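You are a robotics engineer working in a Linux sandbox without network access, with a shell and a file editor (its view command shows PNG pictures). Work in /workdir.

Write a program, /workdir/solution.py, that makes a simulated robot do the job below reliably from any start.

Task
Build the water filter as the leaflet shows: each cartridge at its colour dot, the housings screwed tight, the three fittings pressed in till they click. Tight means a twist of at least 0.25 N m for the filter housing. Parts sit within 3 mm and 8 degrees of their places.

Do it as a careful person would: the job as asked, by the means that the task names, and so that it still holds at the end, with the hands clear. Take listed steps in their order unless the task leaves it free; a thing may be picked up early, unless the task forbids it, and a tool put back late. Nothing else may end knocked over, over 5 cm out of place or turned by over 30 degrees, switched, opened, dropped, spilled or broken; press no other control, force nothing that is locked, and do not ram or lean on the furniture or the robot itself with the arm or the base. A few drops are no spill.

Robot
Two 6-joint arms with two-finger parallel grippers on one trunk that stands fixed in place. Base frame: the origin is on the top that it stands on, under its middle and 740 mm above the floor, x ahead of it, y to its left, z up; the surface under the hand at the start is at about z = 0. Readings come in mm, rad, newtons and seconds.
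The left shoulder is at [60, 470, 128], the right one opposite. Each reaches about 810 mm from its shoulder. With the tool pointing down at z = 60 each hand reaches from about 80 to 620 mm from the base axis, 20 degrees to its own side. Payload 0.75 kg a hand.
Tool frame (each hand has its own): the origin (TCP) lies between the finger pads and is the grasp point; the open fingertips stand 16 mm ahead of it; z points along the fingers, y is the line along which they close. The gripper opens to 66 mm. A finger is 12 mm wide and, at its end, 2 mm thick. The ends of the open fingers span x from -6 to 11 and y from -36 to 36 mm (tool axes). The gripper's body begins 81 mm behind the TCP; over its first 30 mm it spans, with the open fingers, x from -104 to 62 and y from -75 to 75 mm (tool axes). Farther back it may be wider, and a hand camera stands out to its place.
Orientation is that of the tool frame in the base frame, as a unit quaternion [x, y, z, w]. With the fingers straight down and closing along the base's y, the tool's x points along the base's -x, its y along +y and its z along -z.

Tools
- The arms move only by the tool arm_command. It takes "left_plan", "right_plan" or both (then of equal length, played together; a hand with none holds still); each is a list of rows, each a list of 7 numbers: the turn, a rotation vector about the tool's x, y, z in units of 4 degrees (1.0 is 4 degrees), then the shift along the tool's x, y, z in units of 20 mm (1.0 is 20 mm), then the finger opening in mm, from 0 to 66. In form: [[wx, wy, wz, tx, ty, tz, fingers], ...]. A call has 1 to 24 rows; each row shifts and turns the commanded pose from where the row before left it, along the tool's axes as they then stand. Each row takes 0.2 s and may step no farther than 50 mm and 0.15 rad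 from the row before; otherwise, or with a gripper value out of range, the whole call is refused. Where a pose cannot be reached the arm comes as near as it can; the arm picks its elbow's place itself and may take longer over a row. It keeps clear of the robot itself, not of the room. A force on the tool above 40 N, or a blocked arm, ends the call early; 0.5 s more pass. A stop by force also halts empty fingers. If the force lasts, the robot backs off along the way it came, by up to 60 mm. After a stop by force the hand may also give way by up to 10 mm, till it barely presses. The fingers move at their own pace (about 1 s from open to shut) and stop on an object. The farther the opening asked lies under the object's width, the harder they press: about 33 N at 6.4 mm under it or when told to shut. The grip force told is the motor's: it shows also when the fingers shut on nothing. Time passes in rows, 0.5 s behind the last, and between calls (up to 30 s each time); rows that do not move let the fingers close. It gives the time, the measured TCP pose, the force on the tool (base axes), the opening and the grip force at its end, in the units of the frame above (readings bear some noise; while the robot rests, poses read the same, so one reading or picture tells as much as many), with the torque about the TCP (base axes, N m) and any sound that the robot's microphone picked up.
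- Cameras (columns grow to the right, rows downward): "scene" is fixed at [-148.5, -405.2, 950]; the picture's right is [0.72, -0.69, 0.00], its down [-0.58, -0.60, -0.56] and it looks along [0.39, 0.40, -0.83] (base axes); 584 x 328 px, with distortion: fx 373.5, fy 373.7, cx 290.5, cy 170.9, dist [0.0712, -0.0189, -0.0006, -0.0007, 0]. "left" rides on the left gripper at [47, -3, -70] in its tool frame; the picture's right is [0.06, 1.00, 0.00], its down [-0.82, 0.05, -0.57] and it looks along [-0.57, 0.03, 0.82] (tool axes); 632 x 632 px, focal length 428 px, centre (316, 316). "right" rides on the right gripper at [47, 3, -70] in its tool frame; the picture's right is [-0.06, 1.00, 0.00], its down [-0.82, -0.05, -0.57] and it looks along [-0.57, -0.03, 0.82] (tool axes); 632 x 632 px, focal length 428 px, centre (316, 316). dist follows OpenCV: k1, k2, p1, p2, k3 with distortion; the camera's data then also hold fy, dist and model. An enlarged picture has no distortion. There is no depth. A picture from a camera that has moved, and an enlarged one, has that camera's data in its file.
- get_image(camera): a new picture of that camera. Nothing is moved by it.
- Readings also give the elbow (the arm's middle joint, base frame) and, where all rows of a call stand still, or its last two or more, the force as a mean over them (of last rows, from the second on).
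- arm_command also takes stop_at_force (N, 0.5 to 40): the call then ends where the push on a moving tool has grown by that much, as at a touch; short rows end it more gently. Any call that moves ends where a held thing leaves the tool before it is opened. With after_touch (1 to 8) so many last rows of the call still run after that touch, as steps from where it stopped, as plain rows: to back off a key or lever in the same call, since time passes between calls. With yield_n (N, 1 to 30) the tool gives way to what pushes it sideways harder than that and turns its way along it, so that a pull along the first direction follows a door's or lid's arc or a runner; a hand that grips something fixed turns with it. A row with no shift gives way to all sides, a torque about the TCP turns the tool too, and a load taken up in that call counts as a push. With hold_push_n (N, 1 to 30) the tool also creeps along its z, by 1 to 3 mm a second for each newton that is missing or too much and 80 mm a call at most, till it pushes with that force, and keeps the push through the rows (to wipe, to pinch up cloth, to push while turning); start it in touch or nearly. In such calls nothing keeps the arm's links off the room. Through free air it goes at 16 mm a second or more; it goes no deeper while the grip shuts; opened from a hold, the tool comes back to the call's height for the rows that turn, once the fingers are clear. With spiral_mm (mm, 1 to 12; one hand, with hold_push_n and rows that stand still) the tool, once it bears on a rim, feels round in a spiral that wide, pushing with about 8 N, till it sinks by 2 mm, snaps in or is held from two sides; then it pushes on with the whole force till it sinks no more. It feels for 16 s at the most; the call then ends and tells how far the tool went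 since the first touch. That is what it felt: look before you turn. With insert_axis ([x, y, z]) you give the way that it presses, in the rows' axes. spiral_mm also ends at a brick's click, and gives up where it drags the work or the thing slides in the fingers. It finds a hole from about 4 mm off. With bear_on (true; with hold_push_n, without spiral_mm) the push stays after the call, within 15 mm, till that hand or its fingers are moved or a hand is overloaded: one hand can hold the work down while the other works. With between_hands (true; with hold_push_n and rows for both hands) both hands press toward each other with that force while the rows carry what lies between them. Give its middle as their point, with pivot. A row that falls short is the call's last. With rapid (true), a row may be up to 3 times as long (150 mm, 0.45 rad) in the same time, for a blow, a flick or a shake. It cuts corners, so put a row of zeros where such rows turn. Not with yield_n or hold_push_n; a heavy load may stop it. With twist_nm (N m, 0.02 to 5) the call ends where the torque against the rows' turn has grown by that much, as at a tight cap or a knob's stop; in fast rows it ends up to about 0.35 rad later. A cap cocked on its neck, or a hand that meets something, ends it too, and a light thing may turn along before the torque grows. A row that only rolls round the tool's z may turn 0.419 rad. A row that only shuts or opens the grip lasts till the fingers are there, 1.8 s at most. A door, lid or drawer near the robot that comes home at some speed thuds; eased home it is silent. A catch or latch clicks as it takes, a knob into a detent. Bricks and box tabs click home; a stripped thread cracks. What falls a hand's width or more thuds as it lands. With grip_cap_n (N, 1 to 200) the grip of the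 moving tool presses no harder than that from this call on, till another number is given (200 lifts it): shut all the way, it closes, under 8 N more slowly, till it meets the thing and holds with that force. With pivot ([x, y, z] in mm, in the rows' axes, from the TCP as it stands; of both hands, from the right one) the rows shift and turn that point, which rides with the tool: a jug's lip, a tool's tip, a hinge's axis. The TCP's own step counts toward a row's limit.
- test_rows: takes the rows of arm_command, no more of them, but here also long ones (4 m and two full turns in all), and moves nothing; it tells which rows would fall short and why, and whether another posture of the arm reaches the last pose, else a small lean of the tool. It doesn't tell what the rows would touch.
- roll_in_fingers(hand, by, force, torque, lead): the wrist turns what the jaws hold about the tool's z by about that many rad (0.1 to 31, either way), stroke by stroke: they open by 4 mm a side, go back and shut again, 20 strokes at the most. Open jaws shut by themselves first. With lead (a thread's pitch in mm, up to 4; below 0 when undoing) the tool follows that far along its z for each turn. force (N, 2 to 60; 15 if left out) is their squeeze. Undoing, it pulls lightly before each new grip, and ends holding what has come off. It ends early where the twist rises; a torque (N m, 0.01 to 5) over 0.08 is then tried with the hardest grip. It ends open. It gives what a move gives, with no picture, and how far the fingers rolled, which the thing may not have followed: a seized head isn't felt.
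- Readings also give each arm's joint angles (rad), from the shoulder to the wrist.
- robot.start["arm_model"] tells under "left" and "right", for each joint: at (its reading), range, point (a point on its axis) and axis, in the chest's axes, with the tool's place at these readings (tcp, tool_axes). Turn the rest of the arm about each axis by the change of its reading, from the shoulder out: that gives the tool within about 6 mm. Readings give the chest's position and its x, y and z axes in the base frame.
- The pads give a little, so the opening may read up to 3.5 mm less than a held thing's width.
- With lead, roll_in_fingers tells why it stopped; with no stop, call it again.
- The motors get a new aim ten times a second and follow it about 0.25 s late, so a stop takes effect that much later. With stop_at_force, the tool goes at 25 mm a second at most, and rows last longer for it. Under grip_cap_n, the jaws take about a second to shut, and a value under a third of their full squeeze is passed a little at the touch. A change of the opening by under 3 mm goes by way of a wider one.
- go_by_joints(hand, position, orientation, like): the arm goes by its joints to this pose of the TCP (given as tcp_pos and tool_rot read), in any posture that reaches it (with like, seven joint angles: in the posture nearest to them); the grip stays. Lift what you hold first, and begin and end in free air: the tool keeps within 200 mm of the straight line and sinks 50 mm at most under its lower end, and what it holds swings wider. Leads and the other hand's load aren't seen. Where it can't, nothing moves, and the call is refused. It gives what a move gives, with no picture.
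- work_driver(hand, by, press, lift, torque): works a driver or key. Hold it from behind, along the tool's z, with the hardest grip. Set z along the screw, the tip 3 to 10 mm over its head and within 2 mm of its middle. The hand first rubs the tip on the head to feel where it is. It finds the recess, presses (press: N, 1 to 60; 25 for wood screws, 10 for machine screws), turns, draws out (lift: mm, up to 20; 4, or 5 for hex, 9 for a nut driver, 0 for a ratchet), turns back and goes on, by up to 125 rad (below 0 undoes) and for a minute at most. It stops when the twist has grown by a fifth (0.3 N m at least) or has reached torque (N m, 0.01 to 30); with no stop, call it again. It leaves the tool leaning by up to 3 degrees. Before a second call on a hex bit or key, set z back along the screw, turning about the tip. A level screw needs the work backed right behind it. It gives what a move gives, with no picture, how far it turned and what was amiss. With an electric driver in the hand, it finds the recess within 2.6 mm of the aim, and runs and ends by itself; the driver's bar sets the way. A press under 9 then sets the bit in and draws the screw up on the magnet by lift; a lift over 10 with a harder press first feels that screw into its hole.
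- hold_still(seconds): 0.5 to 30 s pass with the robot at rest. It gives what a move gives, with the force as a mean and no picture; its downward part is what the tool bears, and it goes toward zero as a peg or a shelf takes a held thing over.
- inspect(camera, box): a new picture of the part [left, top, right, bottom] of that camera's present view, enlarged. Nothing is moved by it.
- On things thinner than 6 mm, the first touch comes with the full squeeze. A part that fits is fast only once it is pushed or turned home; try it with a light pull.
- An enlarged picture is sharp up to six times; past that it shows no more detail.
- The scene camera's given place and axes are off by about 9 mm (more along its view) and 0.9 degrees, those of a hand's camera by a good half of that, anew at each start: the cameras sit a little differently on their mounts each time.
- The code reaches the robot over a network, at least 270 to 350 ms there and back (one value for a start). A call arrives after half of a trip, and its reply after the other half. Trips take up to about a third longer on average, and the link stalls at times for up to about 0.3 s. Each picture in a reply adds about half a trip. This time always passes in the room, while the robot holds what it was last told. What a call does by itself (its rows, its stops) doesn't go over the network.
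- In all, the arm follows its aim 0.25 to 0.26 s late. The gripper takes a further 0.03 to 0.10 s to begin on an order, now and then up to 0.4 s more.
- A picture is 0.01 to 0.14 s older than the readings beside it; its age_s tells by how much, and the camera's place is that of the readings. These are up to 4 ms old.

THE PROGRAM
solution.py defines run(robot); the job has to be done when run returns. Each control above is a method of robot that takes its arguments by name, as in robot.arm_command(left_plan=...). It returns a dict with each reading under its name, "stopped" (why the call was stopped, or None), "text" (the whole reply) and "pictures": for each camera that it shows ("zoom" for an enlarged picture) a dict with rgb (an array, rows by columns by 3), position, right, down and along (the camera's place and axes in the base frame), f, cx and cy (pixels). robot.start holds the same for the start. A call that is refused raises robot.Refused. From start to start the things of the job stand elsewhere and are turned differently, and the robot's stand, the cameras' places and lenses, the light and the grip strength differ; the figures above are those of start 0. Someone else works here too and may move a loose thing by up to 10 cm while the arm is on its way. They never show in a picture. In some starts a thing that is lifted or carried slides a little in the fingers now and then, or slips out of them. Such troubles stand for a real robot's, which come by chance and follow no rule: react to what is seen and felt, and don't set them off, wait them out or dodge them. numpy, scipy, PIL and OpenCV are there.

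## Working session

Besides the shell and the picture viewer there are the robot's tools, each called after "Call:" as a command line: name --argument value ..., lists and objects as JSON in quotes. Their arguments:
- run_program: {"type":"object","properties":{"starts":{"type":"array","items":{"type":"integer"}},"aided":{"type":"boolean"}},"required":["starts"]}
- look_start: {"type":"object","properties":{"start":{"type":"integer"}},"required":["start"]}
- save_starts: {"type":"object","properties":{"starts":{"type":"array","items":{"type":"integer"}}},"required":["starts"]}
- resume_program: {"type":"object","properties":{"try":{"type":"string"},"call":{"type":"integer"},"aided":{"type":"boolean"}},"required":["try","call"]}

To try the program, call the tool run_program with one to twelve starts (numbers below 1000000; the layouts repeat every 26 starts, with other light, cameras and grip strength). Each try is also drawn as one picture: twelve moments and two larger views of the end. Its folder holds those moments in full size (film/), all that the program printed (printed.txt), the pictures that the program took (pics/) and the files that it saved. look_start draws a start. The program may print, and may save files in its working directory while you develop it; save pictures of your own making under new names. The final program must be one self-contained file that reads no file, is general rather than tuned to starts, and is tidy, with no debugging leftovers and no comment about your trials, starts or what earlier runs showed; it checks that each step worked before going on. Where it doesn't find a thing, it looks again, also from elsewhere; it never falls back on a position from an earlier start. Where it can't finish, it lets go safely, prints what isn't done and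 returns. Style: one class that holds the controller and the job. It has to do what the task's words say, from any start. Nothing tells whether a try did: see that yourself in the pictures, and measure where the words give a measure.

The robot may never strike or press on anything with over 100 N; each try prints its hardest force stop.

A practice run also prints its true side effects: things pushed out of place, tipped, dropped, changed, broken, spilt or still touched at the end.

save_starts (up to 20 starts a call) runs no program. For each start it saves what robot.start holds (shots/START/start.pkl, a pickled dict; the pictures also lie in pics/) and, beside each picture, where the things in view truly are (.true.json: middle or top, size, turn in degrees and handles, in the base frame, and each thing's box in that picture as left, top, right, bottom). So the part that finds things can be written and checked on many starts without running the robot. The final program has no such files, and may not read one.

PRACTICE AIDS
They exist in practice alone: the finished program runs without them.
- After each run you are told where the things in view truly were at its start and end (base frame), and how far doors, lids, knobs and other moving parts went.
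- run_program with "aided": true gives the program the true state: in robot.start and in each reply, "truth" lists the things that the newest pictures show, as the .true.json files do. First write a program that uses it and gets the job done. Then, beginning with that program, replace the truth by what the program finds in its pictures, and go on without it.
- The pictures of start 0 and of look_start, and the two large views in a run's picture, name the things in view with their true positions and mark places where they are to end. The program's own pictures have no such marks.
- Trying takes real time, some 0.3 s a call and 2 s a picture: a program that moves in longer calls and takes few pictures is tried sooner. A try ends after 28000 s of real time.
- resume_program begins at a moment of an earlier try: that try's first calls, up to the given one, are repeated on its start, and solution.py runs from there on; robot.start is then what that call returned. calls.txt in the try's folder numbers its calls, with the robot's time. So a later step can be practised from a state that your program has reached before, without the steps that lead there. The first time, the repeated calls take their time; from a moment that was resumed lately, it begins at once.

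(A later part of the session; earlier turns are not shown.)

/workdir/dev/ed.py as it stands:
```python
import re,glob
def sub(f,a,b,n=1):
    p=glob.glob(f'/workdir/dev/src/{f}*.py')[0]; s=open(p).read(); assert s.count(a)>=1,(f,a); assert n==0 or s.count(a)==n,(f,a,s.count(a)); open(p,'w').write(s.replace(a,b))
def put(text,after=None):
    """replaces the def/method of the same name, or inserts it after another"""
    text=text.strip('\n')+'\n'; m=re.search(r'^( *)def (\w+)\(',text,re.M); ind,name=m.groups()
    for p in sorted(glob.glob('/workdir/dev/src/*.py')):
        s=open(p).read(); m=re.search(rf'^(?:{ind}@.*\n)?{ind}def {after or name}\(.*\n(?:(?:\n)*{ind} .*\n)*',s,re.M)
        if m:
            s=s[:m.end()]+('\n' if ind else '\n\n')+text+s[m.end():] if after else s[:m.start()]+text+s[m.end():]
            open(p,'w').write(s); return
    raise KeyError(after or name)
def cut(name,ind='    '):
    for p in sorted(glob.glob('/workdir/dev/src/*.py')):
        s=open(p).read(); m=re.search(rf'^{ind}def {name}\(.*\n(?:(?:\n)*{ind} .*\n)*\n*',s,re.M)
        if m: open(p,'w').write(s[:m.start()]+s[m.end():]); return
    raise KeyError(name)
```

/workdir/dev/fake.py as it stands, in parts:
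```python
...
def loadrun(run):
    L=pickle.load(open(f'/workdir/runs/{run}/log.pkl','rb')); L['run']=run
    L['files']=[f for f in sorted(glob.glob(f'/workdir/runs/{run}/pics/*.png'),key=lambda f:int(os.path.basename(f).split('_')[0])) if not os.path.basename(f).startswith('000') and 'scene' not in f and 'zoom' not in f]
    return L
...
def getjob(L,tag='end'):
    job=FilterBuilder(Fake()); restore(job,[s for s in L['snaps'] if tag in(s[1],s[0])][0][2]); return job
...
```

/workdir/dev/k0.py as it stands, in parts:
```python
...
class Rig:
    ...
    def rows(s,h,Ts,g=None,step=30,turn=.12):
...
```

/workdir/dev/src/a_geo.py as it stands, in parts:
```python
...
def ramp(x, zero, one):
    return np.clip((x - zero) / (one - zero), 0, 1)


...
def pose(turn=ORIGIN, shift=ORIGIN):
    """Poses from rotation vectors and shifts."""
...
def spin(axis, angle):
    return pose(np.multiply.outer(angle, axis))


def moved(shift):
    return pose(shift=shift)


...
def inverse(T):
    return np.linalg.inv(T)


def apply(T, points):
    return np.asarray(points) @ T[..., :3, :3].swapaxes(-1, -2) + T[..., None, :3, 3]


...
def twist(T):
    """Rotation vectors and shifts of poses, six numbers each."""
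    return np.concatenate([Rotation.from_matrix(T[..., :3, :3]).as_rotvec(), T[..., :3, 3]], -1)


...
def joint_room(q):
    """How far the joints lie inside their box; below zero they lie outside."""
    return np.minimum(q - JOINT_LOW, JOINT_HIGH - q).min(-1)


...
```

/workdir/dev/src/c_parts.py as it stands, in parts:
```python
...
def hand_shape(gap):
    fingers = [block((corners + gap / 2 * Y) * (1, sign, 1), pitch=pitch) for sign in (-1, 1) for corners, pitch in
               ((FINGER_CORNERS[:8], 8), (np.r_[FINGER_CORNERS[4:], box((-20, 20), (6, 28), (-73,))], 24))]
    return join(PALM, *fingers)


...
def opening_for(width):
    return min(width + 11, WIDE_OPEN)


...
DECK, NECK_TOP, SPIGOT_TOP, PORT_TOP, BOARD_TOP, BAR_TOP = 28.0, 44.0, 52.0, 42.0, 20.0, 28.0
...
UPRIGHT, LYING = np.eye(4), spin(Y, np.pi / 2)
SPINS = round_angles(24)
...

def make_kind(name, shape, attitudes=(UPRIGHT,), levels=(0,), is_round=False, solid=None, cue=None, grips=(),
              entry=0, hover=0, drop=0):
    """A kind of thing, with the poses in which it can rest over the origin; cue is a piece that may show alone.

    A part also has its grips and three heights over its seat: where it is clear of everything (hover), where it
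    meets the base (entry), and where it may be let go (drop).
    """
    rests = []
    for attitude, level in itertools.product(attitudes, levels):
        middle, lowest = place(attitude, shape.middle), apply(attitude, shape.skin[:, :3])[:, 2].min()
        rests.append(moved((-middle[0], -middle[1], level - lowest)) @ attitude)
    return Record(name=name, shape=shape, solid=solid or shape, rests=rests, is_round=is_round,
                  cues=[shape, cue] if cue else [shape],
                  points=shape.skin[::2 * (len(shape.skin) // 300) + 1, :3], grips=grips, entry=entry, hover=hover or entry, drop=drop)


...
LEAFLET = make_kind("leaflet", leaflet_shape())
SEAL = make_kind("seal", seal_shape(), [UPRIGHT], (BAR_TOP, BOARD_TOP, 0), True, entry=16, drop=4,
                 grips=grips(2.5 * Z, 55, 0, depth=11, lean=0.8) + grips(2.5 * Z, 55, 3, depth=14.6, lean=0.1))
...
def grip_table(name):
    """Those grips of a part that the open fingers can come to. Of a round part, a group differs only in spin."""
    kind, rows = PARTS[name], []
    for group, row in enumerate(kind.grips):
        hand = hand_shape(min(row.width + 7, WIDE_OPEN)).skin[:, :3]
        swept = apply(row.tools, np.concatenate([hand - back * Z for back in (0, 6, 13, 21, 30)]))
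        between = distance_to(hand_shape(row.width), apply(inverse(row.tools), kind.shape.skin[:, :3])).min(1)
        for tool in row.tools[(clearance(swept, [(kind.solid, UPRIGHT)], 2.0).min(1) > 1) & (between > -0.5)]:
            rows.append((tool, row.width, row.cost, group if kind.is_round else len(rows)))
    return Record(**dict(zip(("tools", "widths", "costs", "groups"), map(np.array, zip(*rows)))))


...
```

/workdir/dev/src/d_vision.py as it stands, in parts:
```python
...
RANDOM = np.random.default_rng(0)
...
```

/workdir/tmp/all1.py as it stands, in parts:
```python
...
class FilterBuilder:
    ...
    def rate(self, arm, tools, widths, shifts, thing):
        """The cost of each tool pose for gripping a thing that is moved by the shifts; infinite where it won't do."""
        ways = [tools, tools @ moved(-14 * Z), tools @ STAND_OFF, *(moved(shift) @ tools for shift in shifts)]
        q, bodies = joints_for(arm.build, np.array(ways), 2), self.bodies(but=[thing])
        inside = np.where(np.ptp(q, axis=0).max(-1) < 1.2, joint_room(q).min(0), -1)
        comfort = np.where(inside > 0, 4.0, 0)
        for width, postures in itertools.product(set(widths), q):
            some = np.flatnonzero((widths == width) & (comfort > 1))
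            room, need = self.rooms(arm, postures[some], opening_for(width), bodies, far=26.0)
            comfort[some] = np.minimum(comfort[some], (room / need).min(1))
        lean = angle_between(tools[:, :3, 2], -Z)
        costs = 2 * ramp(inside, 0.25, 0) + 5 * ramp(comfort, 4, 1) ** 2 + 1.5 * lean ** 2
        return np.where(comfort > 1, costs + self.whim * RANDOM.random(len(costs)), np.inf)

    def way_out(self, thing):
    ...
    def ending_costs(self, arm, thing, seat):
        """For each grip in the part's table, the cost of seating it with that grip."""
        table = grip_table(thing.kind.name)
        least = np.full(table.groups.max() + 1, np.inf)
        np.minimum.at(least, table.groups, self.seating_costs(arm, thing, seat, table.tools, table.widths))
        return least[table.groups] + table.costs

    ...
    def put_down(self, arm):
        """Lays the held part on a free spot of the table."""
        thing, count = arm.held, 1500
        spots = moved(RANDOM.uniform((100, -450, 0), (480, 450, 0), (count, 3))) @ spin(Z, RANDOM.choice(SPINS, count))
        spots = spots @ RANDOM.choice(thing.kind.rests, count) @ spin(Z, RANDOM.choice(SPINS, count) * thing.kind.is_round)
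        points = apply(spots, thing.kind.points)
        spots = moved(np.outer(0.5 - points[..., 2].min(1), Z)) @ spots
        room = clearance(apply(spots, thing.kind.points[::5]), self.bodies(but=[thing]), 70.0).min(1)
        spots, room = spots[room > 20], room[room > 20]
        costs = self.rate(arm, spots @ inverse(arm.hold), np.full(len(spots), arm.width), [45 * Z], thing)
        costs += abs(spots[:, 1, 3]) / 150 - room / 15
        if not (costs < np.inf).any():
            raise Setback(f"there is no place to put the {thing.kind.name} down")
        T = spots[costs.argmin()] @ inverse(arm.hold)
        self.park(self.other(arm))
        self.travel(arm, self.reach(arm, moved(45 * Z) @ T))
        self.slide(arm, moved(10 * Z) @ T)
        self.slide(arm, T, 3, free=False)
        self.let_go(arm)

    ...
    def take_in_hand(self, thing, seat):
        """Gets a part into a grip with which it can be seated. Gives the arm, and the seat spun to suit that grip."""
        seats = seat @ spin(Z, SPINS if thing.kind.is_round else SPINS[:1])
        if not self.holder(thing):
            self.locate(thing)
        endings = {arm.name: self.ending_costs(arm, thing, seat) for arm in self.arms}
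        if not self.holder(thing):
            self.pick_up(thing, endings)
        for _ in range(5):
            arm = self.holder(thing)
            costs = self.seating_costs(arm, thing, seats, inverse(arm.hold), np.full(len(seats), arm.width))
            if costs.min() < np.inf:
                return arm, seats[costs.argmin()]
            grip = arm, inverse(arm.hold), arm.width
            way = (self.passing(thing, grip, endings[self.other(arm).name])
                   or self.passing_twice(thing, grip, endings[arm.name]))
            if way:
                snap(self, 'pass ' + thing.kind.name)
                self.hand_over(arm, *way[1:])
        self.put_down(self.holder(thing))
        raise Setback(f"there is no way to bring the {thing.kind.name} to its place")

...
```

Call:
run_program --starts '[28,29,34,37,38,39,40,41,43,44,46,51]' --aided true

```text
start 28: the program ran to its end; ended at 1927 s after 734 calls; force stops 0; side effects: none; picture: runs/028_start28/film.png
truly, at the start (base frame, mm): water filter base middle [303.0, 52.0, 26.0], turned -65.0 degrees; housing seal middle [236.0, 311.0, 31.0], turned -90.0 degrees; orange filter cartridge middle [244.0, 529.0, 50.0], turned -174.0 degrees; housing seal middle [321.0, 310.0, 31.0], turned -90.0 degrees; black filter cartridge middle [393.0, 544.0, 50.0], turned 92.0 degrees; housing seal middle [406.0, 310.0, 31.0], turned -90.0 degrees; green filter cartridge middle [236.0, 424.0, 55.0], turned -90.0 degrees; filter housing middle [231.0, -255.0, 80.0], turned -70.0 degrees; filter housing middle [336.0, -189.0, 80.0], turned 158.0 degrees; filter housing middle [405.0, -297.0, 80.0], turned 8.0 degrees; inlet elbow middle [560.0, -238.0, 8.0], turned 32.0 degrees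; filter spout middle [266.0, -368.0, 25.0], turned 59.0 degrees; drain stopper middle [76.0, -294.0, 16.0], turned 84.0 degrees; cartridge board middle [321.0, 363.0, 14.0], turned -90.0 degrees; water filter leaflet middle [568.0, 60.0, 133.0], turned -90.0 degrees; housing board middle [318.0, -260.0, 10.0], turned -90.0 degrees
truly, at the end (base frame, mm): water filter base middle [302.0, 50.0, 26.0], turned -66.0 degrees; orange filter cartridge middle [267.0, 127.0, 78.0], turned 121.0 degrees; black filter cartridge middle [302.0, 50.0, 78.0], turned 27.0 degrees; filter housing middle [302.0, 50.0, 93.0], turned -172.0 degrees; filter housing middle [267.0, 127.0, 93.0], turned 71.0 degrees; filter housing middle [336.0, -28.0, 93.0], turned -94.0 degrees; inlet elbow middle [235.0, 179.0, 49.0], turned -65.0 degrees; filter spout middle [359.0, -83.0, 112.0], turned -66.0 degrees; drain stopper middle [335.0, -94.0, 44.0], turned -149.0 degrees; cartridge board middle [321.0, 363.0, 14.0], turned -90.0 degrees; housing board middle [318.0, -260.0, 10.0], turned -90.0 degrees
calls 734 pics 185 real 2230 cpu 161

start 29: the program ran to its end; ended at 2630 s after 1000 calls; force stops 2, the hardest at 44 N; side effects: none; picture: runs/028_start29/film.png
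truly, at the start (base frame, mm): water filter base middle [325.0, 7.0, 26.0], turned -77.0 degrees; housing seal middle [283.0, 277.0, 31.0], turned -90.0 degrees; orange filter cartridge middle [362.0, 476.0, 50.0], turned -52.0 degrees; housing seal middle [368.0, 277.0, 31.0], turned -90.0 degrees; black filter cartridge middle [443.0, 464.0, 50.0], turned 55.0 degrees; housing seal middle [453.0, 277.0, 31.0], turned -90.0 degrees; green filter cartridge middle [196.0, 458.0, 50.0], turned -51.0 degrees; filter housing middle [308.0, -338.0, 80.0], turned 108.0 degrees; filter housing middle [347.0, -237.0, 80.0], turned -157.0 degrees; filter housing middle [461.0, -281.0, 80.0], turned 81.0 degrees; inlet elbow middle [172.0, -47.0, 8.0], turned -68.0 degrees; filter spout middle [123.0, -262.0, 10.0], turned 102.0 degrees; drain stopper middle [528.0, -343.0, 16.0], turned -16.0 degrees; housing board middle [368.0, -310.0, 10.0], turned -90.0 degrees; cartridge board middle [368.0, 330.0, 14.0], turned -90.0 degrees; water filter leaflet middle [625.0, 32.0, 133.0], turned -88.0 degrees
truly, at the end (base frame, mm): water filter base middle [327.0, 8.0, 26.0], turned -77.0 degrees; orange filter cartridge middle [307.0, 91.0, 78.0], turned -129.0 degrees; housing seal middle [307.0, 91.0, 31.0], turned 28.0 degrees; black filter cartridge middle [326.0, 9.0, 78.0], turned 19.0 degrees; green filter cartridge middle [346.0, -74.0, 78.0], turned 85.0 degrees; filter housing middle [346.0, -74.0, 93.0], turned -170.0 degrees; filter housing middle [307.0, 91.0, 93.0], turned -91.0 degrees; filter housing middle [327.0, 8.0, 93.0], turned 41.0 degrees; inlet elbow middle [285.0, 147.0, 49.0], turned -72.0 degrees; filter spout middle [358.0, -132.0, 112.0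], turned -78.0 degrees; drain stopper middle [333.0, -139.0, 44.0], turned 147.0 degrees; cartridge board middle [368.0, 330.0, 14.0], turned -90.0 degrees; housing board middle [368.0, -310.0, 10.0], turned -90.0 degrees
Setback: the seal does not sit right
Setback: the right arm stopped in row 12 (right hand): the force on the tool passed its limit at 41 N (the readings are from after the stop); the commanded pose is now the measured one
Setback: the right arm stopped in row 8 (right hand): the force on the tool passed its limit at 44 N (the readings are from after the stop); the commanded pose is now the measured one
Setback: the fingers missed the housing
Setback: the fingers missed the housing
Setback: the housing does not sit right
calls 1000 pics 256 real 2870 cpu 211

start 34: the program ran to its end; ended at 2737 s after 1041 calls; force stops 41, the hardest at 58 N; side effects: none; picture: runs/028_start34/film.png
truly, at the start (base frame, mm): water filter base middle [270.0, 27.0, 26.0], turned -166.0 degrees; housing seal middle [283.0, 277.0, 31.0], turned -90.0 degrees; orange filter cartridge middle [384.0, 510.0, 50.0], turned -77.0 degrees; housing seal middle [368.0, 277.0, 31.0], turned -90.0 degrees; black filter cartridge middle [553.0, 421.0, 50.0], turned 97.0 degrees; housing seal middle [453.0, 277.0, 31.0], turned -90.0 degrees; green filter cartridge middle [189.0, 367.0, 50.0], turned -113.0 degrees; filter housing middle [283.0, -250.0, 80.0], turned -90.0 degrees; filter housing middle [393.0, -246.0, 80.0], turned -96.0 degrees; filter housing middle [468.0, -294.0, 80.0], turned -104.0 degrees; inlet elbow middle [105.0, -222.0, 8.0], turned 54.0 degrees; filter spout middle [489.0, -47.0, 13.0], turned -170.0 degrees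; drain stopper middle [513.0, -49.0, 9.0], turned 101.0 degrees; cartridge board middle [368.0, 330.0, 14.0], turned -90.0 degrees; housing board middle [368.0, -310.0, 10.0], turned -90.0 degrees; water filter leaflet middle [623.0, 26.0, 133.0], turned -88.0 degrees
truly, at the end (base frame, mm): water filter base middle [270.0, 29.0, 26.0], turned -166.0 degrees; orange filter cartridge middle [353.0, 49.0, 78.0], turned 117.0 degrees; black filter cartridge middle [270.0, 28.0, 78.0], turned -68.0 degrees; green filter cartridge middle [188.0, 8.0, 78.0], turned 112.0 degrees; filter housing middle [352.0, 50.0, 93.0], turned 67.0 degrees; filter housing middle [270.0, 29.0, 93.0], turned 0.0 degrees; filter housing middle [188.0, 8.0, 93.0], turned -6.0 degrees; filter spout middle [124.0, 19.0, 25.0], turned -88.0 degrees; drain stopper middle [123.0, 21.0, 44.0], turned 158.0 degrees; housing board middle [368.0, -310.0, 10.0], turned -90.0 degrees; pedal bin lid middle [-200.0, 424.0, -377.0], turned to -0.0 degrees (shut 0.0, open 94.0)
truly, parts that move: pedal bin lid turns from 0 (shut) to 94 (open) degrees: -0 at the start, -0 to -0 on the way, -0 at the end
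Setback: the stopper is nowhere to be seen
Setback: the stopper is nowhere to be seen
Setback: the spout does not sit right
Setback: the left arm stopped in row 8 (left hand): the arm was blocked; the commanded pose is now the measured one
Setback: the left arm stopped in row 4 (left hand): the force on the tool passed its limit at 40 N (the readings are from after the stop); the commanded pose is now the measured one
Setback: the left arm stopped in row 4 (left hand): the force on the tool passed its limit at 54 N (the readings are from after the stop); the commanded pose is now the measured one
Setback: the left arm stopped in row 5 (left hand): the force on the tool passed its limit at 40 N (the readings are from after the stop); the commanded pose is now the measured one
Setback: the left arm stopped in row 4 (left hand): the force on the tool passed its limit at 58 N (the readings are from after the stop); the commanded pose is now the measured one
Setback: the left arm stopped in row 4 (left hand): the force on the tool passed its limit at 53 N (the readings are from after the stop); the commanded pose is now the measured one
Setback: the left arm stopped in row 4 (left hand): the force on the tool passed its limit at 51 N (the readings are from after the stop); the commanded pose is now the measured one
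Giving up: the spout could not be put in
Not done: spout
KeyError: 'yaw'
calls 1041 pics 262 real 2904 cpu 249

start 37: the program ran to its end; ended at 1932 s after 723 calls; force stops 0; side effects: none; picture: runs/028_start37/film.png
truly, at the start (base frame, mm): water filter base middle [238.0, -24.0, 26.0], turned -125.0 degrees; housing seal middle [274.0, 253.0, 31.0], turned -90.0 degrees; orange filter cartridge middle [456.0, 484.0, 50.0], turned 51.0 degrees; housing seal middle [359.0, 253.0, 31.0], turned -90.0 degrees; black filter cartridge middle [444.0, 366.0, 55.0], turned -90.0 degrees; housing seal middle [444.0, 253.0, 31.0], turned -90.0 degrees; green filter cartridge middle [242.0, 474.0, 50.0], turned 74.0 degrees; filter housing middle [249.0, -262.0, 80.0], turned -89.0 degrees; filter housing middle [335.0, -309.0, 80.0], turned 22.0 degrees; filter housing middle [419.0, -260.0, 80.0], turned -89.0 degrees; inlet elbow middle [600.0, -362.0, 8.0], turned 180.0 degrees; filter spout middle [400.0, -385.0, 89.0], turned -89.0 degrees; drain stopper middle [342.0, -467.0, 16.0], turned -22.0 degrees; housing board middle [335.0, -321.0, 10.0], turned -89.0 degrees; cartridge board middle [359.0, 306.0, 14.0], turned -90.0 degrees; water filter leaflet middle [609.0, 33.0, 133.0], turned -89.0 degrees
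truly, at the end (base frame, mm): water filter base middle [237.0, -21.0, 26.0], turned -126.0 degrees; housing seal middle [286.0, 48.0, 31.0], turned -170.0 degrees; orange filter cartridge middle [287.0, 48.0, 78.0], turned -74.0 degrees; black filter cartridge middle [237.0, -21.0, 78.0], turned 145.0 degrees; housing seal middle [188.0, -91.0, 31.0], turned -50.0 degrees; green filter cartridge middle [188.0, -90.0, 78.0], turned -155.0 degrees; filter housing middle [287.0, 48.0, 93.0], turned 64.0 degrees; filter housing middle [188.0, -90.0, 93.0], turned -65.0 degrees; filter housing middle [237.0, -21.0, 93.0], turned 33.0 degrees; inlet elbow middle [315.0, 102.0, 49.0], turned -126.0 degrees; filter spout middle [151.0, -138.0, 112.0], turned -125.0 degrees; drain stopper middle [130.0, -123.0, 44.0], turned -72.0 degrees; housing board middle [335.0, -321.0, 10.0], turned -90.0 degrees; cartridge board middle [359.0, 306.0, 14.0], turned -90.0 degrees
calls 723 pics 184 real 2232 cpu 162

start 38: the program ran to its end; ended at 2037 s after 771 calls; force stops 0; side effects: none; picture: runs/028_start38/film.png
truly, at the start (base frame, mm): water filter base middle [177.0, 61.0, 26.0], turned 73.0 degrees; housing seal middle [233.0, 327.0, 31.0], turned -90.0 degrees; orange filter cartridge middle [181.0, 564.0, 50.0], turned -16.0 degrees; housing seal middle [318.0, 327.0, 31.0], turned -90.0 degrees; black filter cartridge middle [403.0, 440.0, 55.0], turned -90.0 degrees; housing seal middle [403.0, 327.0, 31.0], turned -90.0 degrees; green filter cartridge middle [141.0, 295.0, 50.0], turned 115.0 degrees; filter housing middle [209.0, -172.0, 80.0], turned 15.0 degrees; filter housing middle [325.0, -199.0, 80.0], turned -74.0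 degrees; filter housing middle [400.0, -212.0, 80.0], turned -180.0 degrees; inlet elbow middle [432.0, -389.0, 8.0], turned -78.0 degrees; filter spout middle [593.0, -159.0, 11.0], turned 58.0 degrees; housing board middle [315.0, -256.0, 10.0], turned -91.0 degrees; cartridge board middle [318.0, 380.0, 14.0], turned -90.0 degrees; water filter leaflet middle [566.0, 81.0, 133.0], turned -90.0 degrees
truly, at the end (base frame, mm): water filter base middle [181.0, 64.0, 26.0], turned 73.0 degrees; housing seal middle [156.0, -17.0, 31.0], turned 96.0 degrees; orange filter cartridge middle [156.0, -17.0, 78.0], turned -1.0 degrees; housing seal middle [181.0, 64.0, 31.0], turned 88.0 degrees; black filter cartridge middle [181.0, 64.0, 78.0], turned -13.0 degrees; housing seal middle [206.0, 146.0, 31.0], turned 87.0 degrees; green filter cartridge middle [205.0, 145.0, 78.0], turned 173.0 degrees; filter housing middle [156.0, -17.0, 93.0], turned -131.0 degrees; filter housing middle [181.0, 64.0, 93.0], turned 8.0 degrees; filter housing middle [206.0, 146.0, 93.0], turned -7.0 degrees; inlet elbow middle [147.0, -77.0, 49.0], turned 75.0 degrees; filter spout middle [225.0, 202.0, 112.0], turned 72.0 degrees; drain stopper middle [250.0, 195.0, 44.0], turned 101.0 degrees; cartridge board middle [318.0, 380.0, 14.0], turned -90.0 degrees; housing board middle [315.0, -256.0, 10.0], turned -91.0 degrees
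Setback: there is no way to bring the stopper to its place
Setback: the stopper does not sit right
calls 771 pics 196 real 2385 cpu 166

start 39: the program ran to its end; ended at 402 s after 139 calls; force stops 0; side effects: none; picture: runs/028_start39/film.png
truly, at the start (base frame, mm): water filter base middle [266.0, -56.0, 26.0], turned -11.0 degrees; housing seal middle [235.0, 229.0, 31.0], turned -81.0 degrees; orange filter cartridge middle [302.0, 354.0, 55.0], turned -81.0 degrees; housing seal middle [319.0, 242.0, 31.0], turned -81.0 degrees; black filter cartridge middle [394.0, 476.0, 50.0], turned 75.0 degrees; housing seal middle [403.0, 255.0, 31.0], turned -81.0 degrees; green filter cartridge middle [316.0, 497.0, 50.0], turned -110.0 degrees; filter housing middle [311.0, -306.0, 80.0], turned -171.0 degrees; filter housing middle [387.0, -310.0, 80.0], turned -80.0 degrees; filter housing middle [453.0, -231.0, 80.0], turned 109.0 degrees; inlet elbow middle [104.0, -209.0, 8.0], turned 124.0 degrees; filter spout middle [616.0, -178.0, 11.0], turned 81.0 degrees; drain stopper middle [204.0, -376.0, 16.0], turned 161.0 degrees; cartridge board middle [311.0, 294.0, 14.0], turned -81.0 degrees; housing board middle [368.0, -310.0, 10.0], turned -90.0 degrees; water filter leaflet middle [587.0, 46.0, 133.0], turned -93.0 degrees
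truly, at the end (base frame, mm): water filter base middle [266.0, -56.0, 26.0], turned -11.0 degrees; housing seal middle [182.0, -40.0, 31.0], turned -176.0 degrees; orange filter cartridge middle [302.0, 354.0, 55.0], turned -81.0 degrees; housing seal middle [267.0, -56.0, 31.0], turned -175.0 degrees; black filter cartridge middle [394.0, 476.0, 50.0], turned 75.0 degrees; housing seal middle [403.0, 255.0, 31.0], turned -81.0 degrees; green filter cartridge middle [316.0, 497.0, 50.0], turned -110.0 degrees; filter housing middle [311.0, -306.0, 80.0], turned -171.0 degrees; filter housing middle [387.0, -310.0, 80.0], turned -80.0 degrees; filter housing middle [453.0, -231.0, 80.0], turned 109.0 degrees; inlet elbow middle [104.0, -209.0, 8.0], turned 124.0 degrees; filter spout middle [616.0, -178.0, 11.0], turned 81.0 degrees; drain stopper middle [204.0, -376.0, 16.0], turned 161.0 degrees; housing board middle [368.0, -310.0, 10.0], turned -90.0 degrees; cartridge board middle [311.0, 294.0, 14.0], turned -81.0 degrees
Setback: a pose is out of the left arm's reach
Setback: there is no place to put the seal down
Setback: there is no place to put the seal down
Setback: there is no place to put the seal down
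Setback: there is no place to put the seal down
Setback: there is no place to put the seal down
Setback: there is no place to put the seal down
Setback: there is no place to put the seal down
Giving up: the seal could not be put in
Not done: seal, seal, orange cartridge, black cartridge, green cartridge, housing, housing, housing, elbow, stopper, spout
calls 139 pics 48 real 780 cpu 100

start 40: the program ran to its end; ended at 2042 s after 770 calls; force stops 0; side effects: none; picture: runs/028_start40/film.png
truly, at the start (base frame, mm): water filter base middle [273.0, 28.0, 26.0], turned 7.0 degrees; housing seal middle [236.0, 274.0, 31.0], turned -89.0 degrees; orange filter cartridge middle [297.0, 474.0, 50.0], turned -166.0 degrees; housing seal middle [321.0, 275.0, 31.0], turned -89.0 degrees; black filter cartridge middle [374.0, 473.0, 50.0], turned -111.0 degrees; housing seal middle [406.0, 276.0, 31.0], turned -89.0 degrees; green filter cartridge middle [235.0, 387.0, 55.0], turned -89.0 degrees; filter housing middle [267.0, -312.0, 80.0], turned -117.0 degrees; filter housing middle [311.0, -217.0, 80.0], turned 178.0 degrees; filter housing middle [416.0, -288.0, 80.0], turned 165.0 degrees; inlet elbow middle [481.0, -462.0, 8.0], turned -30.0 degrees; filter spout middle [264.0, -552.0, 9.0], turned -90.0 degrees; cartridge board middle [321.0, 328.0, 14.0], turned -89.0 degrees; housing board middle [364.0, -290.0, 10.0], turned -92.0 degrees; water filter leaflet middle [618.0, 10.0, 133.0], turned -90.0 degrees
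truly, at the end (base frame, mm): water filter base middle [273.0, 30.0, 26.0], turned 6.0 degrees; green filter cartridge middle [358.0, 38.0, 78.0], turned -8.0 degrees; filter housing middle [273.0, 30.0, 93.0], turned 77.0 degrees; filter housing middle [188.0, 22.0, 93.0], turned -3.0 degrees; filter housing middle [357.0, 39.0, 93.0], turned -46.0 degrees; inlet elbow middle [129.0, 7.0, 49.0], turned 8.0 degrees; filter spout middle [418.0, 43.0, 112.0], turned 7.0 degrees; drain stopper middle [420.0, 17.0, 44.0], turned 127.0 degrees; cartridge board middle [321.0, 328.0, 14.0], turned -89.0 degrees; housing board middle [364.0, -290.0, 10.0], turned -92.0 degrees
Setback: the elbow is not where it was
calls 770 pics 198 real 2412 cpu 166

start 41: the program ran to its end; ended at 1922 s after 737 calls; force stops 0; side effects: none; picture: runs/028_start41/film.png
truly, at the start (base frame, mm): water filter base middle [226.0, 12.0, 26.0], turned -96.0 degrees; housing seal middle [233.0, 277.0, 31.0], turned -90.0 degrees; orange filter cartridge middle [312.0, 497.0, 50.0], turned -109.0 degrees; housing seal middle [318.0, 277.0, 31.0], turned -90.0 degrees; black filter cartridge middle [403.0, 390.0, 55.0], turned -90.0 degrees; housing seal middle [403.0, 277.0, 31.0], turned -90.0 degrees; green filter cartridge middle [30.0, 285.0, 50.0], turned 122.0 degrees; filter housing middle [235.0, -279.0, 80.0], turned 145.0 degrees; filter housing middle [318.0, -250.0, 80.0], turned -90.0 degrees; filter housing middle [334.0, -343.0, 80.0], turned -106.0 degrees; inlet elbow middle [500.0, -353.0, 8.0], turned -12.0 degrees; filter spout middle [24.0, -157.0, 10.0], turned 172.0 degrees; drain stopper middle [362.0, -466.0, 16.0], turned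 80.0 degrees; housing board middle [318.0, -310.0, 10.0], turned -90.0 degrees; water filter leaflet middle [581.0, 19.0, 133.0], turned -91.0 degrees; cartridge board middle [318.0, 330.0, 14.0], turned -90.0 degrees
truly, at the end (base frame, mm): water filter base middle [225.0, 11.0, 26.0], turned -96.0 degrees; housing seal middle [234.0, 96.0, 31.0], turned -100.0 degrees; orange filter cartridge middle [234.0, 96.0, 78.0], turned 156.0 degrees; housing seal middle [225.0, 11.0, 31.0], turned -102.0 degrees; black filter cartridge middle [225.0, 11.0, 78.0], turned 174.0 degrees; housing seal middle [216.0, -73.0, 31.0], turned -111.0 degrees; green filter cartridge middle [216.0, -73.0, 78.0], turned 25.0 degrees; filter housing middle [225.0, 11.0, 93.0], turned -124.0 degrees; filter housing middle [234.0, 96.0, 93.0], turned 46.0 degrees; filter housing middle [216.0, -73.0, 93.0], turned 167.0 degrees; inlet elbow middle [232.0, 156.0, 49.0], turned -94.0 degrees; filter spout middle [207.0, -134.0, 112.0], turned -94.0 degrees; drain stopper middle [181.0, -130.0, 44.0], turned 126.0 degrees; cartridge board middle [318.0, 330.0, 14.0], turned -90.0 degrees; housing board middle [318.0, -310.0, 10.0], turned -90.0 degrees
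calls 737 pics 190 real 2264 cpu 164

start 43: the program ran to its end; ended at 2137 s after 814 calls; force stops 0; side effects: none; picture: runs/028_start43/film.png
truly, at the start (base frame, mm): water filter base middle [373.0, 13.0, 26.0], turned -87.0 degrees; housing seal middle [283.0, 277.0, 31.0], turned -90.0 degrees; orange filter cartridge middle [457.0, 499.0, 50.0], turned 79.0 degrees; housing seal middle [368.0, 277.0, 31.0], turned -90.0 degrees; black filter cartridge middle [453.0, 390.0, 55.0], turned -90.0 degrees; housing seal middle [453.0, 277.0, 31.0], turned -90.0 degrees; green filter cartridge middle [333.0, 478.0, 50.0], turned 33.0 degrees; filter housing middle [237.0, -345.0, 80.0], turned 63.0 degrees; filter housing middle [361.0, -269.0, 80.0], turned -165.0 degrees; filter housing middle [439.0, -339.0, 80.0], turned -97.0 degrees; inlet elbow middle [180.0, -43.0, 8.0], turned 149.0 degrees; filter spout middle [235.0, -432.0, 19.0], turned 62.0 degrees; drain stopper middle [464.0, -99.0, 16.0], turned 110.0 degrees; cartridge board middle [368.0, 330.0, 14.0], turned -90.0 degrees; water filter leaflet middle [618.0, 10.0, 133.0], turned -90.0 degrees; housing board middle [324.0, -335.0, 10.0], turned -96.0 degrees
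truly, at the end (base frame, mm): water filter base middle [372.0, 15.0, 26.0], turned -87.0 degrees; orange filter cartridge middle [368.0, 100.0, 78.0], turned -10.0 degrees; black filter cartridge middle [372.0, 15.0, 78.0], turned 137.0 degrees; green filter cartridge middle [376.0, -70.0, 78.0], turned -130.0 degrees; filter housing middle [376.0, -70.0, 93.0], turned -47.0 degrees; filter housing middle [368.0, 100.0, 93.0], turned -79.0 degrees; filter housing middle [372.0, 15.0, 93.0], turned 94.0 degrees; inlet elbow middle [357.0, 160.0, 49.0], turned -90.0 degrees; filter spout middle [377.0, -130.0, 112.0], turned -87.0 degrees; drain stopper middle [351.0, -131.0, 44.0], turned 37.0 degrees; housing board middle [324.0, -335.0, 10.0], turned -96.0 degrees; cartridge board middle [368.0, 330.0, 14.0], turned -90.0 degrees
Setback: there is no way to grip the spout
calls 814 pics 190 real 2382 cpu 166

start 44: the program ran to its end; ended at 2137 s after 813 calls; force stops 0; side effects: none; picture: runs/028_start44/film.png
truly, at the start (base frame, mm): water filter base middle [253.0, -34.0, 26.0], turned 153.0 degrees; housing seal middle [283.0, 277.0, 31.0], turned -90.0 degrees; orange filter cartridge middle [283.0, 522.0, 50.0], turned 75.0 degrees; housing seal middle [368.0, 277.0, 31.0], turned -90.0 degrees; black filter cartridge middle [350.0, 493.0, 50.0], turned 94.0 degrees; housing seal middle [453.0, 277.0, 31.0], turned -90.0 degrees; green filter cartridge middle [160.0, 328.0, 50.0], turned 10.0 degrees; filter housing middle [218.0, -213.0, 80.0], turned -139.0 degrees; filter housing middle [280.0, -341.0, 80.0], turned -135.0 degrees; filter housing middle [324.0, -228.0, 80.0], turned -100.0 degrees; inlet elbow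 middle [601.0, -300.0, 8.0], turned 33.0 degrees; filter spout middle [571.0, -401.0, 10.0], turned 92.0 degrees; drain stopper middle [452.0, -439.0, 16.0], turned 8.0 degrees; housing board middle [324.0, -294.0, 10.0], turned -88.0 degrees; water filter leaflet middle [613.0, -22.0, 133.0], turned -90.0 degrees; cartridge board middle [368.0, 330.0, 14.0], turned -90.0 degrees
truly, at the end (base frame, mm): water filter base middle [253.0, -36.0, 26.0], turned 153.0 degrees; housing seal middle [328.0, -75.0, 31.0], turned 30.0 degrees; orange filter cartridge middle [328.0, -75.0, 78.0], turned -11.0 degrees; black filter cartridge middle [253.0, -36.0, 78.0], turned -112.0 degrees; housing seal middle [178.0, 2.0, 31.0], turned 119.0 degrees; green filter cartridge middle [177.0, 3.0, 78.0], turned -122.0 degrees; filter housing middle [328.0, -75.0, 93.0], turned 82.0 degrees; filter housing middle [177.0, 3.0, 93.0], turned 119.0 degrees; filter housing middle [253.0, -36.0, 93.0], turned 2.0 degrees; inlet elbow middle [385.0, -95.0, 49.0], turned 152.0 degrees; filter spout middle [125.0, 32.0, 112.0], turned 151.0 degrees; drain stopper middle [137.0, 55.0, 44.0], turned -120.0 degrees; cartridge board middle [368.0, 330.0, 14.0], turned -90.0 degrees; housing board middle [324.0, -294.0, 10.0], turned -88.0 degrees
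Setback: there is no free way for the left arm
Setback: there is no free way for the left arm
Setback: there is no free way for the left arm
calls 813 pics 206 real 2465 cpu 177

start 46: the program ran to its end; ended at 397 s after 138 calls; force stops 0; side effects: none; picture: runs/028_start46/film.png
truly, at the start (base frame, mm): water filter base middle [390.0, -5.0, 26.0], turned -87.0 degrees; housing seal middle [271.0, 256.0, 31.0], turned -85.0 degrees; orange filter cartridge middle [299.0, 506.0, 50.0], turned 86.0 degrees; housing seal middle [356.0, 263.0, 31.0], turned -85.0 degrees; black filter cartridge middle [430.0, 384.0, 55.0], turned -85.0 degrees; housing seal middle [440.0, 271.0, 31.0], turned -85.0 degrees; green filter cartridge middle [261.0, 368.0, 55.0], turned -85.0 degrees; filter housing middle [262.0, -357.0, 80.0], turned 79.0 degrees; filter housing middle [335.0, -270.0, 80.0], turned -47.0 degrees; filter housing middle [472.0, -223.0, 80.0], turned -68.0 degrees; inlet elbow middle [378.0, -458.0, 8.0], turned -107.0 degrees; filter spout middle [666.0, -270.0, 10.0], turned 118.0 degrees; drain stopper middle [302.0, -66.0, 16.0], turned -177.0 degrees; cartridge board middle [351.0, 316.0, 14.0], turned -85.0 degrees; housing board middle [368.0, -310.0, 10.0], turned -90.0 degrees; water filter leaflet middle [613.0, 46.0, 133.0], turned -91.0 degrees
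truly, at the end (base frame, mm): water filter base middle [390.0, -5.0, 26.0], turned -87.0 degrees; housing seal middle [271.0, 256.0, 31.0], turned -85.0 degrees; orange filter cartridge middle [299.0, 506.0, 50.0], turned 86.0 degrees; housing seal middle [385.0, 80.0, 31.0], turned 34.0 degrees; black filter cartridge middle [430.0, 384.0, 55.0], turned -85.0 degrees; housing seal middle [389.0, -4.0, 40.0], turned 31.0 degrees; green filter cartridge middle [261.0, 368.0, 55.0], turned -85.0 degrees; filter housing middle [262.0, -357.0, 80.0], turned 79.0 degrees; filter housing middle [335.0, -270.0, 80.0], turned -47.0 degrees; filter housing middle [472.0, -223.0, 80.0], turned -68.0 degrees; inlet elbow middle [378.0, -458.0, 8.0], turned -107.0 degrees; filter spout middle [666.0, -270.0, 10.0], turned 118.0 degrees; drain stopper middle [302.0, -66.0, 16.0], turned -177.0 degrees; housing board middle [368.0, -310.0, 10.0], turned -90.0 degrees; cartridge board middle [351.0, 316.0, 14.0], turned -85.0 degrees
Setback: a pose is out of the left arm's reach
Setback: there is no place to put the seal down
Setback: there is no place to put the seal down
Setback: there is no place to put the seal down
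Setback: there is no place to put the seal down
Setback: there is no place to put the seal down
Setback: there is no place to put the seal down
Setback: there is no place to put the seal down
Giving up: the seal could not be put in
Not done: seal, seal, orange cartridge, black cartridge, green cartridge, housing, housing, housing, elbow, stopper, spout
calls 138 pics 48 real 782 cpu 102

start 51: the program ran to its end; ended at 317 s after 103 calls; force stops 0; side effects: none; picture: runs/028_start51/film.png
truly, at the start (base frame, mm): water filter base middle [424.0, 6.0, 26.0], turned 80.0 degrees; housing seal middle [283.0, 277.0, 31.0], turned -90.0 degrees; orange filter cartridge middle [366.0, 473.0, 50.0], turned 106.0 degrees; housing seal middle [368.0, 277.0, 31.0], turned -90.0 degrees; black filter cartridge middle [503.0, 470.0, 50.0], turned 3.0 degrees; housing seal middle [453.0, 277.0, 31.0], turned -90.0 degrees; green filter cartridge middle [122.0, 301.0, 50.0], turned 153.0 degrees; filter housing middle [313.0, -372.0, 80.0], turned 26.0 degrees; filter housing middle [387.0, -276.0, 80.0], turned -88.0 degrees; filter housing middle [480.0, -254.0, 80.0], turned 70.0 degrees; inlet elbow middle [69.0, -196.0, 8.0], turned -104.0 degrees; filter spout middle [364.0, -499.0, 10.0], turned -175.0 degrees; drain stopper middle [253.0, -109.0, 16.0], turned -152.0 degrees; cartridge board middle [368.0, 330.0, 14.0], turned -90.0 degrees; water filter leaflet middle [627.0, 25.0, 133.0], turned -90.0 degrees; housing board middle [389.0, -336.0, 10.0], turned -88.0 degrees
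truly, at the end (base frame, mm): water filter base middle [424.0, 6.0, 26.0], turned 80.0 degrees; housing seal middle [283.0, 277.0, 31.0], turned -90.0 degrees; orange filter cartridge middle [366.0, 473.0, 50.0], turned 106.0 degrees; housing seal middle [368.0, 277.0, 31.0], turned -90.0 degrees; black filter cartridge middle [503.0, 470.0, 50.0], turned 3.0 degrees; housing seal middle [454.0, 277.0, 31.0], turned -88.0 degrees; green filter cartridge middle [122.0, 301.0, 50.0], turned 153.0 degrees; filter housing middle [313.0, -372.0, 80.0], turned 26.0 degrees; filter housing middle [387.0, -276.0, 80.0], turned -88.0 degrees; filter housing middle [480.0, -254.0, 80.0], turned 70.0 degrees; inlet elbow middle [69.0, -196.0, 8.0], turned -104.0 degrees; filter spout middle [364.0, -499.0, 10.0], turned -175.0 degrees; drain stopper middle [253.0, -109.0, 16.0], turned -152.0 degrees; housing board middle [389.0, -336.0, 10.0], turned -88.0 degrees; cartridge board middle [368.0, 330.0, 14.0], turned -90.0 degrees
Setback: there is no place to put the seal down
Setback: there is no place to put the seal down
Setback: there is no place to put the seal down
Setback: there is no place to put the seal down
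Setback: there is no place to put the seal down
Setback: there is no place to put the seal down
Setback: there is no place to put the seal down
Setback: there is no place to put the seal down
Giving up: the seal could not be put in
Not done: seal, seal, seal, orange cartridge, black cartridge, green cartridge, housing, housing, housing, elbow, stopper, spout
calls 103 pics 37 real 716 cpu 95
```

```bash
cd /workdir/dev; X='fit#| base \[|discover|gap |SNAP set|dots|no place'; for s in 39 46 51; do W=130 ./ev 028_$s "$X" | grep -v END | tail -9 | head -8; done; cat > t1.py <<'E'
from fake import *
for s in (39,46,51):
    L=loadrun(f'028_start{s}'); job=getjob(L,'setback'); a=job.left; th=a.held
    print(s,a.q,joint_room(a.q),twist(a.hold)); seat=job.steps[0][1]; tb=grip_table('seal')
    for arm in job.arms:
        E=job.ending_costs(arm,th,seat); print(arm.name,[(round(np.degrees(np.arcsin(tb.tools[tb.groups==g][0][2,0]))),round(E[tb.groups==g][0],1)) for g in sorted(set(tb.groups))])
E
python t1.py
```

```text
[117] SNAP before seal
[122] grips [66 0] [72, 72] [66 0] 0.52
[122] pick left 55 cost 0.00 0.52 lean 0.09 [0. 0. 45.]
[130] at grip [-0.02 0.04 -0.3 -0.26 -0.45 -1.33]
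[133] SNAP hover seal
[134] hold [3.88 -4.74 0.33 0.13 0.73 -0.44]
[134] offset [-0.37 -0.28 40.76] tilt [0.57 -6.5 -0.19]
[134] SETBACK a pose is out of the left arm's reach
[118] SNAP before seal
[122] grips [72 0] [48, 72] [72 0] 2.32
[122] pick left 55 cost 0.00 2.32 lean 0.13 [0. 0. 45.]
[129] at grip [-0.24 0.12 0.07 0.64 0.28 -0.1]
[133] SNAP hover seal
[134] hold [-2.34 1.94 0.04 -1.19 -0.43 -0.46]
[134] offset [-1.23 -2.81 37.58] tilt [0.49 2.79 -0.15]
[134] SETBACK a pose is out of the left arm's reach
028_start51
[87] SNAP before seal
[91] grips [97 0] [0, 72] [97 0] 60.00
[91] pick left 55 cost 0.00 60.00 lean 0.06 [0. 0. 45.]
[97] at grip [-0.06 -0.01 -0.18 0.26 -0.07 0.01]
[103] SNAP end
39 [1.21 0.84 0.74 0.01 1.53 0.52] 0.3252991906309608 [-1.17  2.8   0.05  1.81 -0.18 13.22]
left [(-45, inf), (-30, inf), (-15, inf), (0, 0.5), (15, 4.8), (30, inf), (45, inf), (0, 3.0)]
right [(-45, inf), (-30, inf), (-15, inf), (0, 0.5), (15, 4.8), (30, inf), (45, inf), (0, 3.0)]
46 [ 0.98  0.98  0.48 -0.05  1.71 -2.7 ] 0.0769174176459616 [ 1.19 -2.86  0.04  2.07  0.12 12.92]
left [(-45, inf), (-30, inf), (-15, inf), (0, 2.5), (15, 4.8), (30, inf), (45, inf), (0, inf)]
right [(-45, inf), (-30, inf), (-15, inf), (0, 1.0), (15, 4.8), (30, inf), (45, inf), (0, 3.5)]
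51 [0.44 0.37 1.54 0.02 1.27 1.29] 0.7988695803854524 [ 1.2 -2.9 -0.   2.8  0.  13.5]
left [(-45, inf), (-30, inf), (-15, inf), (0, inf), (15, inf), (30, inf), (45, inf), (0, inf)]
right [(-45, inf), (-30, inf), (-15, inf), (0, 0.5), (15, 4.8), (30, inf), (45, inf), (0, 3.0)]
```

```bash
cd /workdir/dev; python - <<'E'
from ed import *
sub('c_','''is_round=False, solid=None, cue=None, grips=(),
              entry=0''','''is_round=False, flips=(UPRIGHT,), solid=None, cue=None, grips=(),
              entry=0''')
sub('c_',"                  cues=[shape, cue] if cue else [shape],","                  cues=[shape, cue] if cue else [shape], flips=flips,\n                  symmetries=np.concatenate([flip @ spin(Z, SPINS if is_round else SPINS[:1]) for flip in flips]),")
sub('c_',"(BAR_TOP, BOARD_TOP, 0), True, entry=16","(BAR_TOP, BOARD_TOP, 0), True, [UPRIGHT, pose(np.pi * X, 5 * Z)], entry=16")
sub('c_',"            rows.append((tool, row.width, row.cost, group if kind.is_round else len(rows)))","            rows += [(flip @ tool, row.width, row.cost, group if kind.is_round else len(rows)) for flip in kind.flips]")
sub('c_',"Of a round part, a group differs only in spin.","Those of a group are alike by its symmetry.")
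sub('i_',"seats = seat @ spin(Z, SPINS if thing.kind.is_round else SPINS[:1])","seats = seat @ thing.kind.symmetries")
sub('h_','''@ spin(Z, RANDOM.choice(SPINS, count) * thing.kind.is_round)
        points = apply(spots, thing.kind.points)
        spots = moved(np.outer(0.5 - points[..., 2].min(1), Z)) @ spots
''','''@ RANDOM.choice(thing.kind.symmetries, count)
        lowest = apply(spots, thing.kind.points)[..., 2].min(1)
        tips = apply(spots @ inverse(arm.hold), hand_shape(opening_for(arm.width)).skin[:, :3])[..., 2].min(1)
        spots = moved(np.outer(np.clip(lowest - tips + 1, 0.5, 5) - lowest, Z)) @ spots
''')
sub('g_',"+ 1.5 * lean ** 2\n","+ 1.5 * lean ** 2\n        costs += 16 * ramp(q[..., 2].min(0), 0.95, 0.5) ** 2    # an arm at full stretch cannot correct\n")
E
X='fit#| base \[|gap |SNAP set|dots|robot: stop'; W=130 ./ev 028_34 "$X" | awk -F'[][]' '$2>=800' | grep -A32 "before spout" | tail -22;  W=130 ./ev 028_29 "$X" | grep -B12 -A1 "seal does not"; W=130 ./ev 028_38 "$X" | grep -B11 "stopper does not"
```

```text
[912] lowered to 21 [0.34 -0.67 21.44] [-0.1 -1.8 -0.7] 
[912] hold [0.8 0.46 0.07 0.87 -1. 3.13]
[912] offset [2.86 -2.4 18.29] tilt [-0.31 -1.04 -0.18]
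[914] lowered to 17 [0.57 -0.53 18.43] [0.5 0.8 -0.9] 
[916] lowered to 5 [-0.24 0.91 4.47] [0.2 -2. -1.4] 
[916] hold [1.3 2.3 1.1 1.2 -1.74 0.02]
[916] offset [4.13 -5.6 4.58] tilt [-2.06 -1.71 -1.44]
[919] lowered to 5 [0.4 0.88 5.13] [0.9 -0.7 -0.9] sway
[919] hold [0.79 2.71 0.37 1.19 -0.2 -0.41]
[919] offset [2.26 -6.35 5.97] tilt [-3.63 -1.84 -1.71]
[922] lowered to 5 [-0.83 -0.76 4.96] [0.4 2.4 -1.5] sway
[922] hold [0.23 -0.37 -0.62 0.87 0.36 -0.71]
[922] offset [-0.4 -0.69 5.58] tilt [-2.19 -1.52 -1.26]
[922] SNAP in spout
[924] lowered to -3 [-0.59 1.42 -2.39] [-0.1 -0.2 -1.6] 
[926] lowered to -6 [-0.24 0.23 -4.31] [-0.3 2.2 -1.9] 
[928] lowered to -9 [-0.71 1.21 -8.1] [1.1 -1.4 0.7] sway
[930] lowered to -12 [-0.35 1.84 -8.17] [-0.3 0.8 0.2] sway
[930] offset [-0.35 1.84 -8.17] tilt [-1.65 -1.42 -1.64]
[942] examined spout [4.54 -14.07 -6.97 0.79 -0.5 -14.5] 0.17 0.15
[946] examined spout [-0.43 -0.57 -6.51 -0.36 1.75 -1.19] 0.15 0.10
[946] SETBACK the spout does not sit right
[135] offset [-0.15 0.04 24.81] tilt [0.17 -0.16 -0.16]
[137] lowered to 19 [-0.1 0.19 19.27] [0. 2.2 -1.4] 
[139] lowered to 7 [0.87 1.76 11.78] [-0.9 1. 2.6] 
[139] hold [0.84 -4.19 0. 0.52 0.12 1.21]
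[139] offset [0.57 1.31 10.23] tilt [2.41 -3.22 0.18]
[139] SNAP in seal
[141] lowered to 2 [0.06 0.44 7.15] [0. -0.7 8.4] 
[143] lowered to 1 [0.16 0.45 7.13] [-4.7 6. 4.3] sway
[143] hold [-0.52 -14.15 -0.12 2.89 -0.11 -2.13]
[143] offset [-0.12 -0.05 8.72] tilt [13.08 -12.82 0.64]
[149] examined seal [12.97 -13.95 0.02 0.15 -0.06 8.59] 0.84 0.81
[153] examined seal [12.87 -13.65 0. 0.12 -0.11 8.35] 0.86 0.80
[153] SETBACK the seal does not sit right
[157] grips [17 39] [72, 72] [17 39] 1.01
[671] lowered to 5 [-0.73 0.39 6.08] [-0.1 -1.2 -0.1] 
[671] hold [0.13 0.01 -0.13 0.11 -0.01 -0.18]
[671] offset [-0.84 0.21 6.39] tilt [-0.71 0.56 0.1]
[671] SNAP in stopper
[673] lowered to -3 [-1.21 -0.04 0.59] [-3. 2. 4.5] 
[675] lowered to -6 [-1.49 -0.25 0.39] [-4.3 7.3 15.1] 
[677] lowered to -9 [-1.38 -0.47 0.1] [-4.9 9.4 17.6] sway
[679] lowered to -12 [-1.65 -0.84 -0.11] [-8.1 13.4 28.4] sway
[679] hold [0.41 -0.39 -0.09 0.12 0.15 0.12]
[679] offset [0.41 0.15 0.83] tilt [1.09 -0.62 -1.33]
[685] examined stopper [1.01 0.28 -0. -0.01 0.03 -0.17] 0.73 0.73
[685] SETBACK the stopper does not sit right
```

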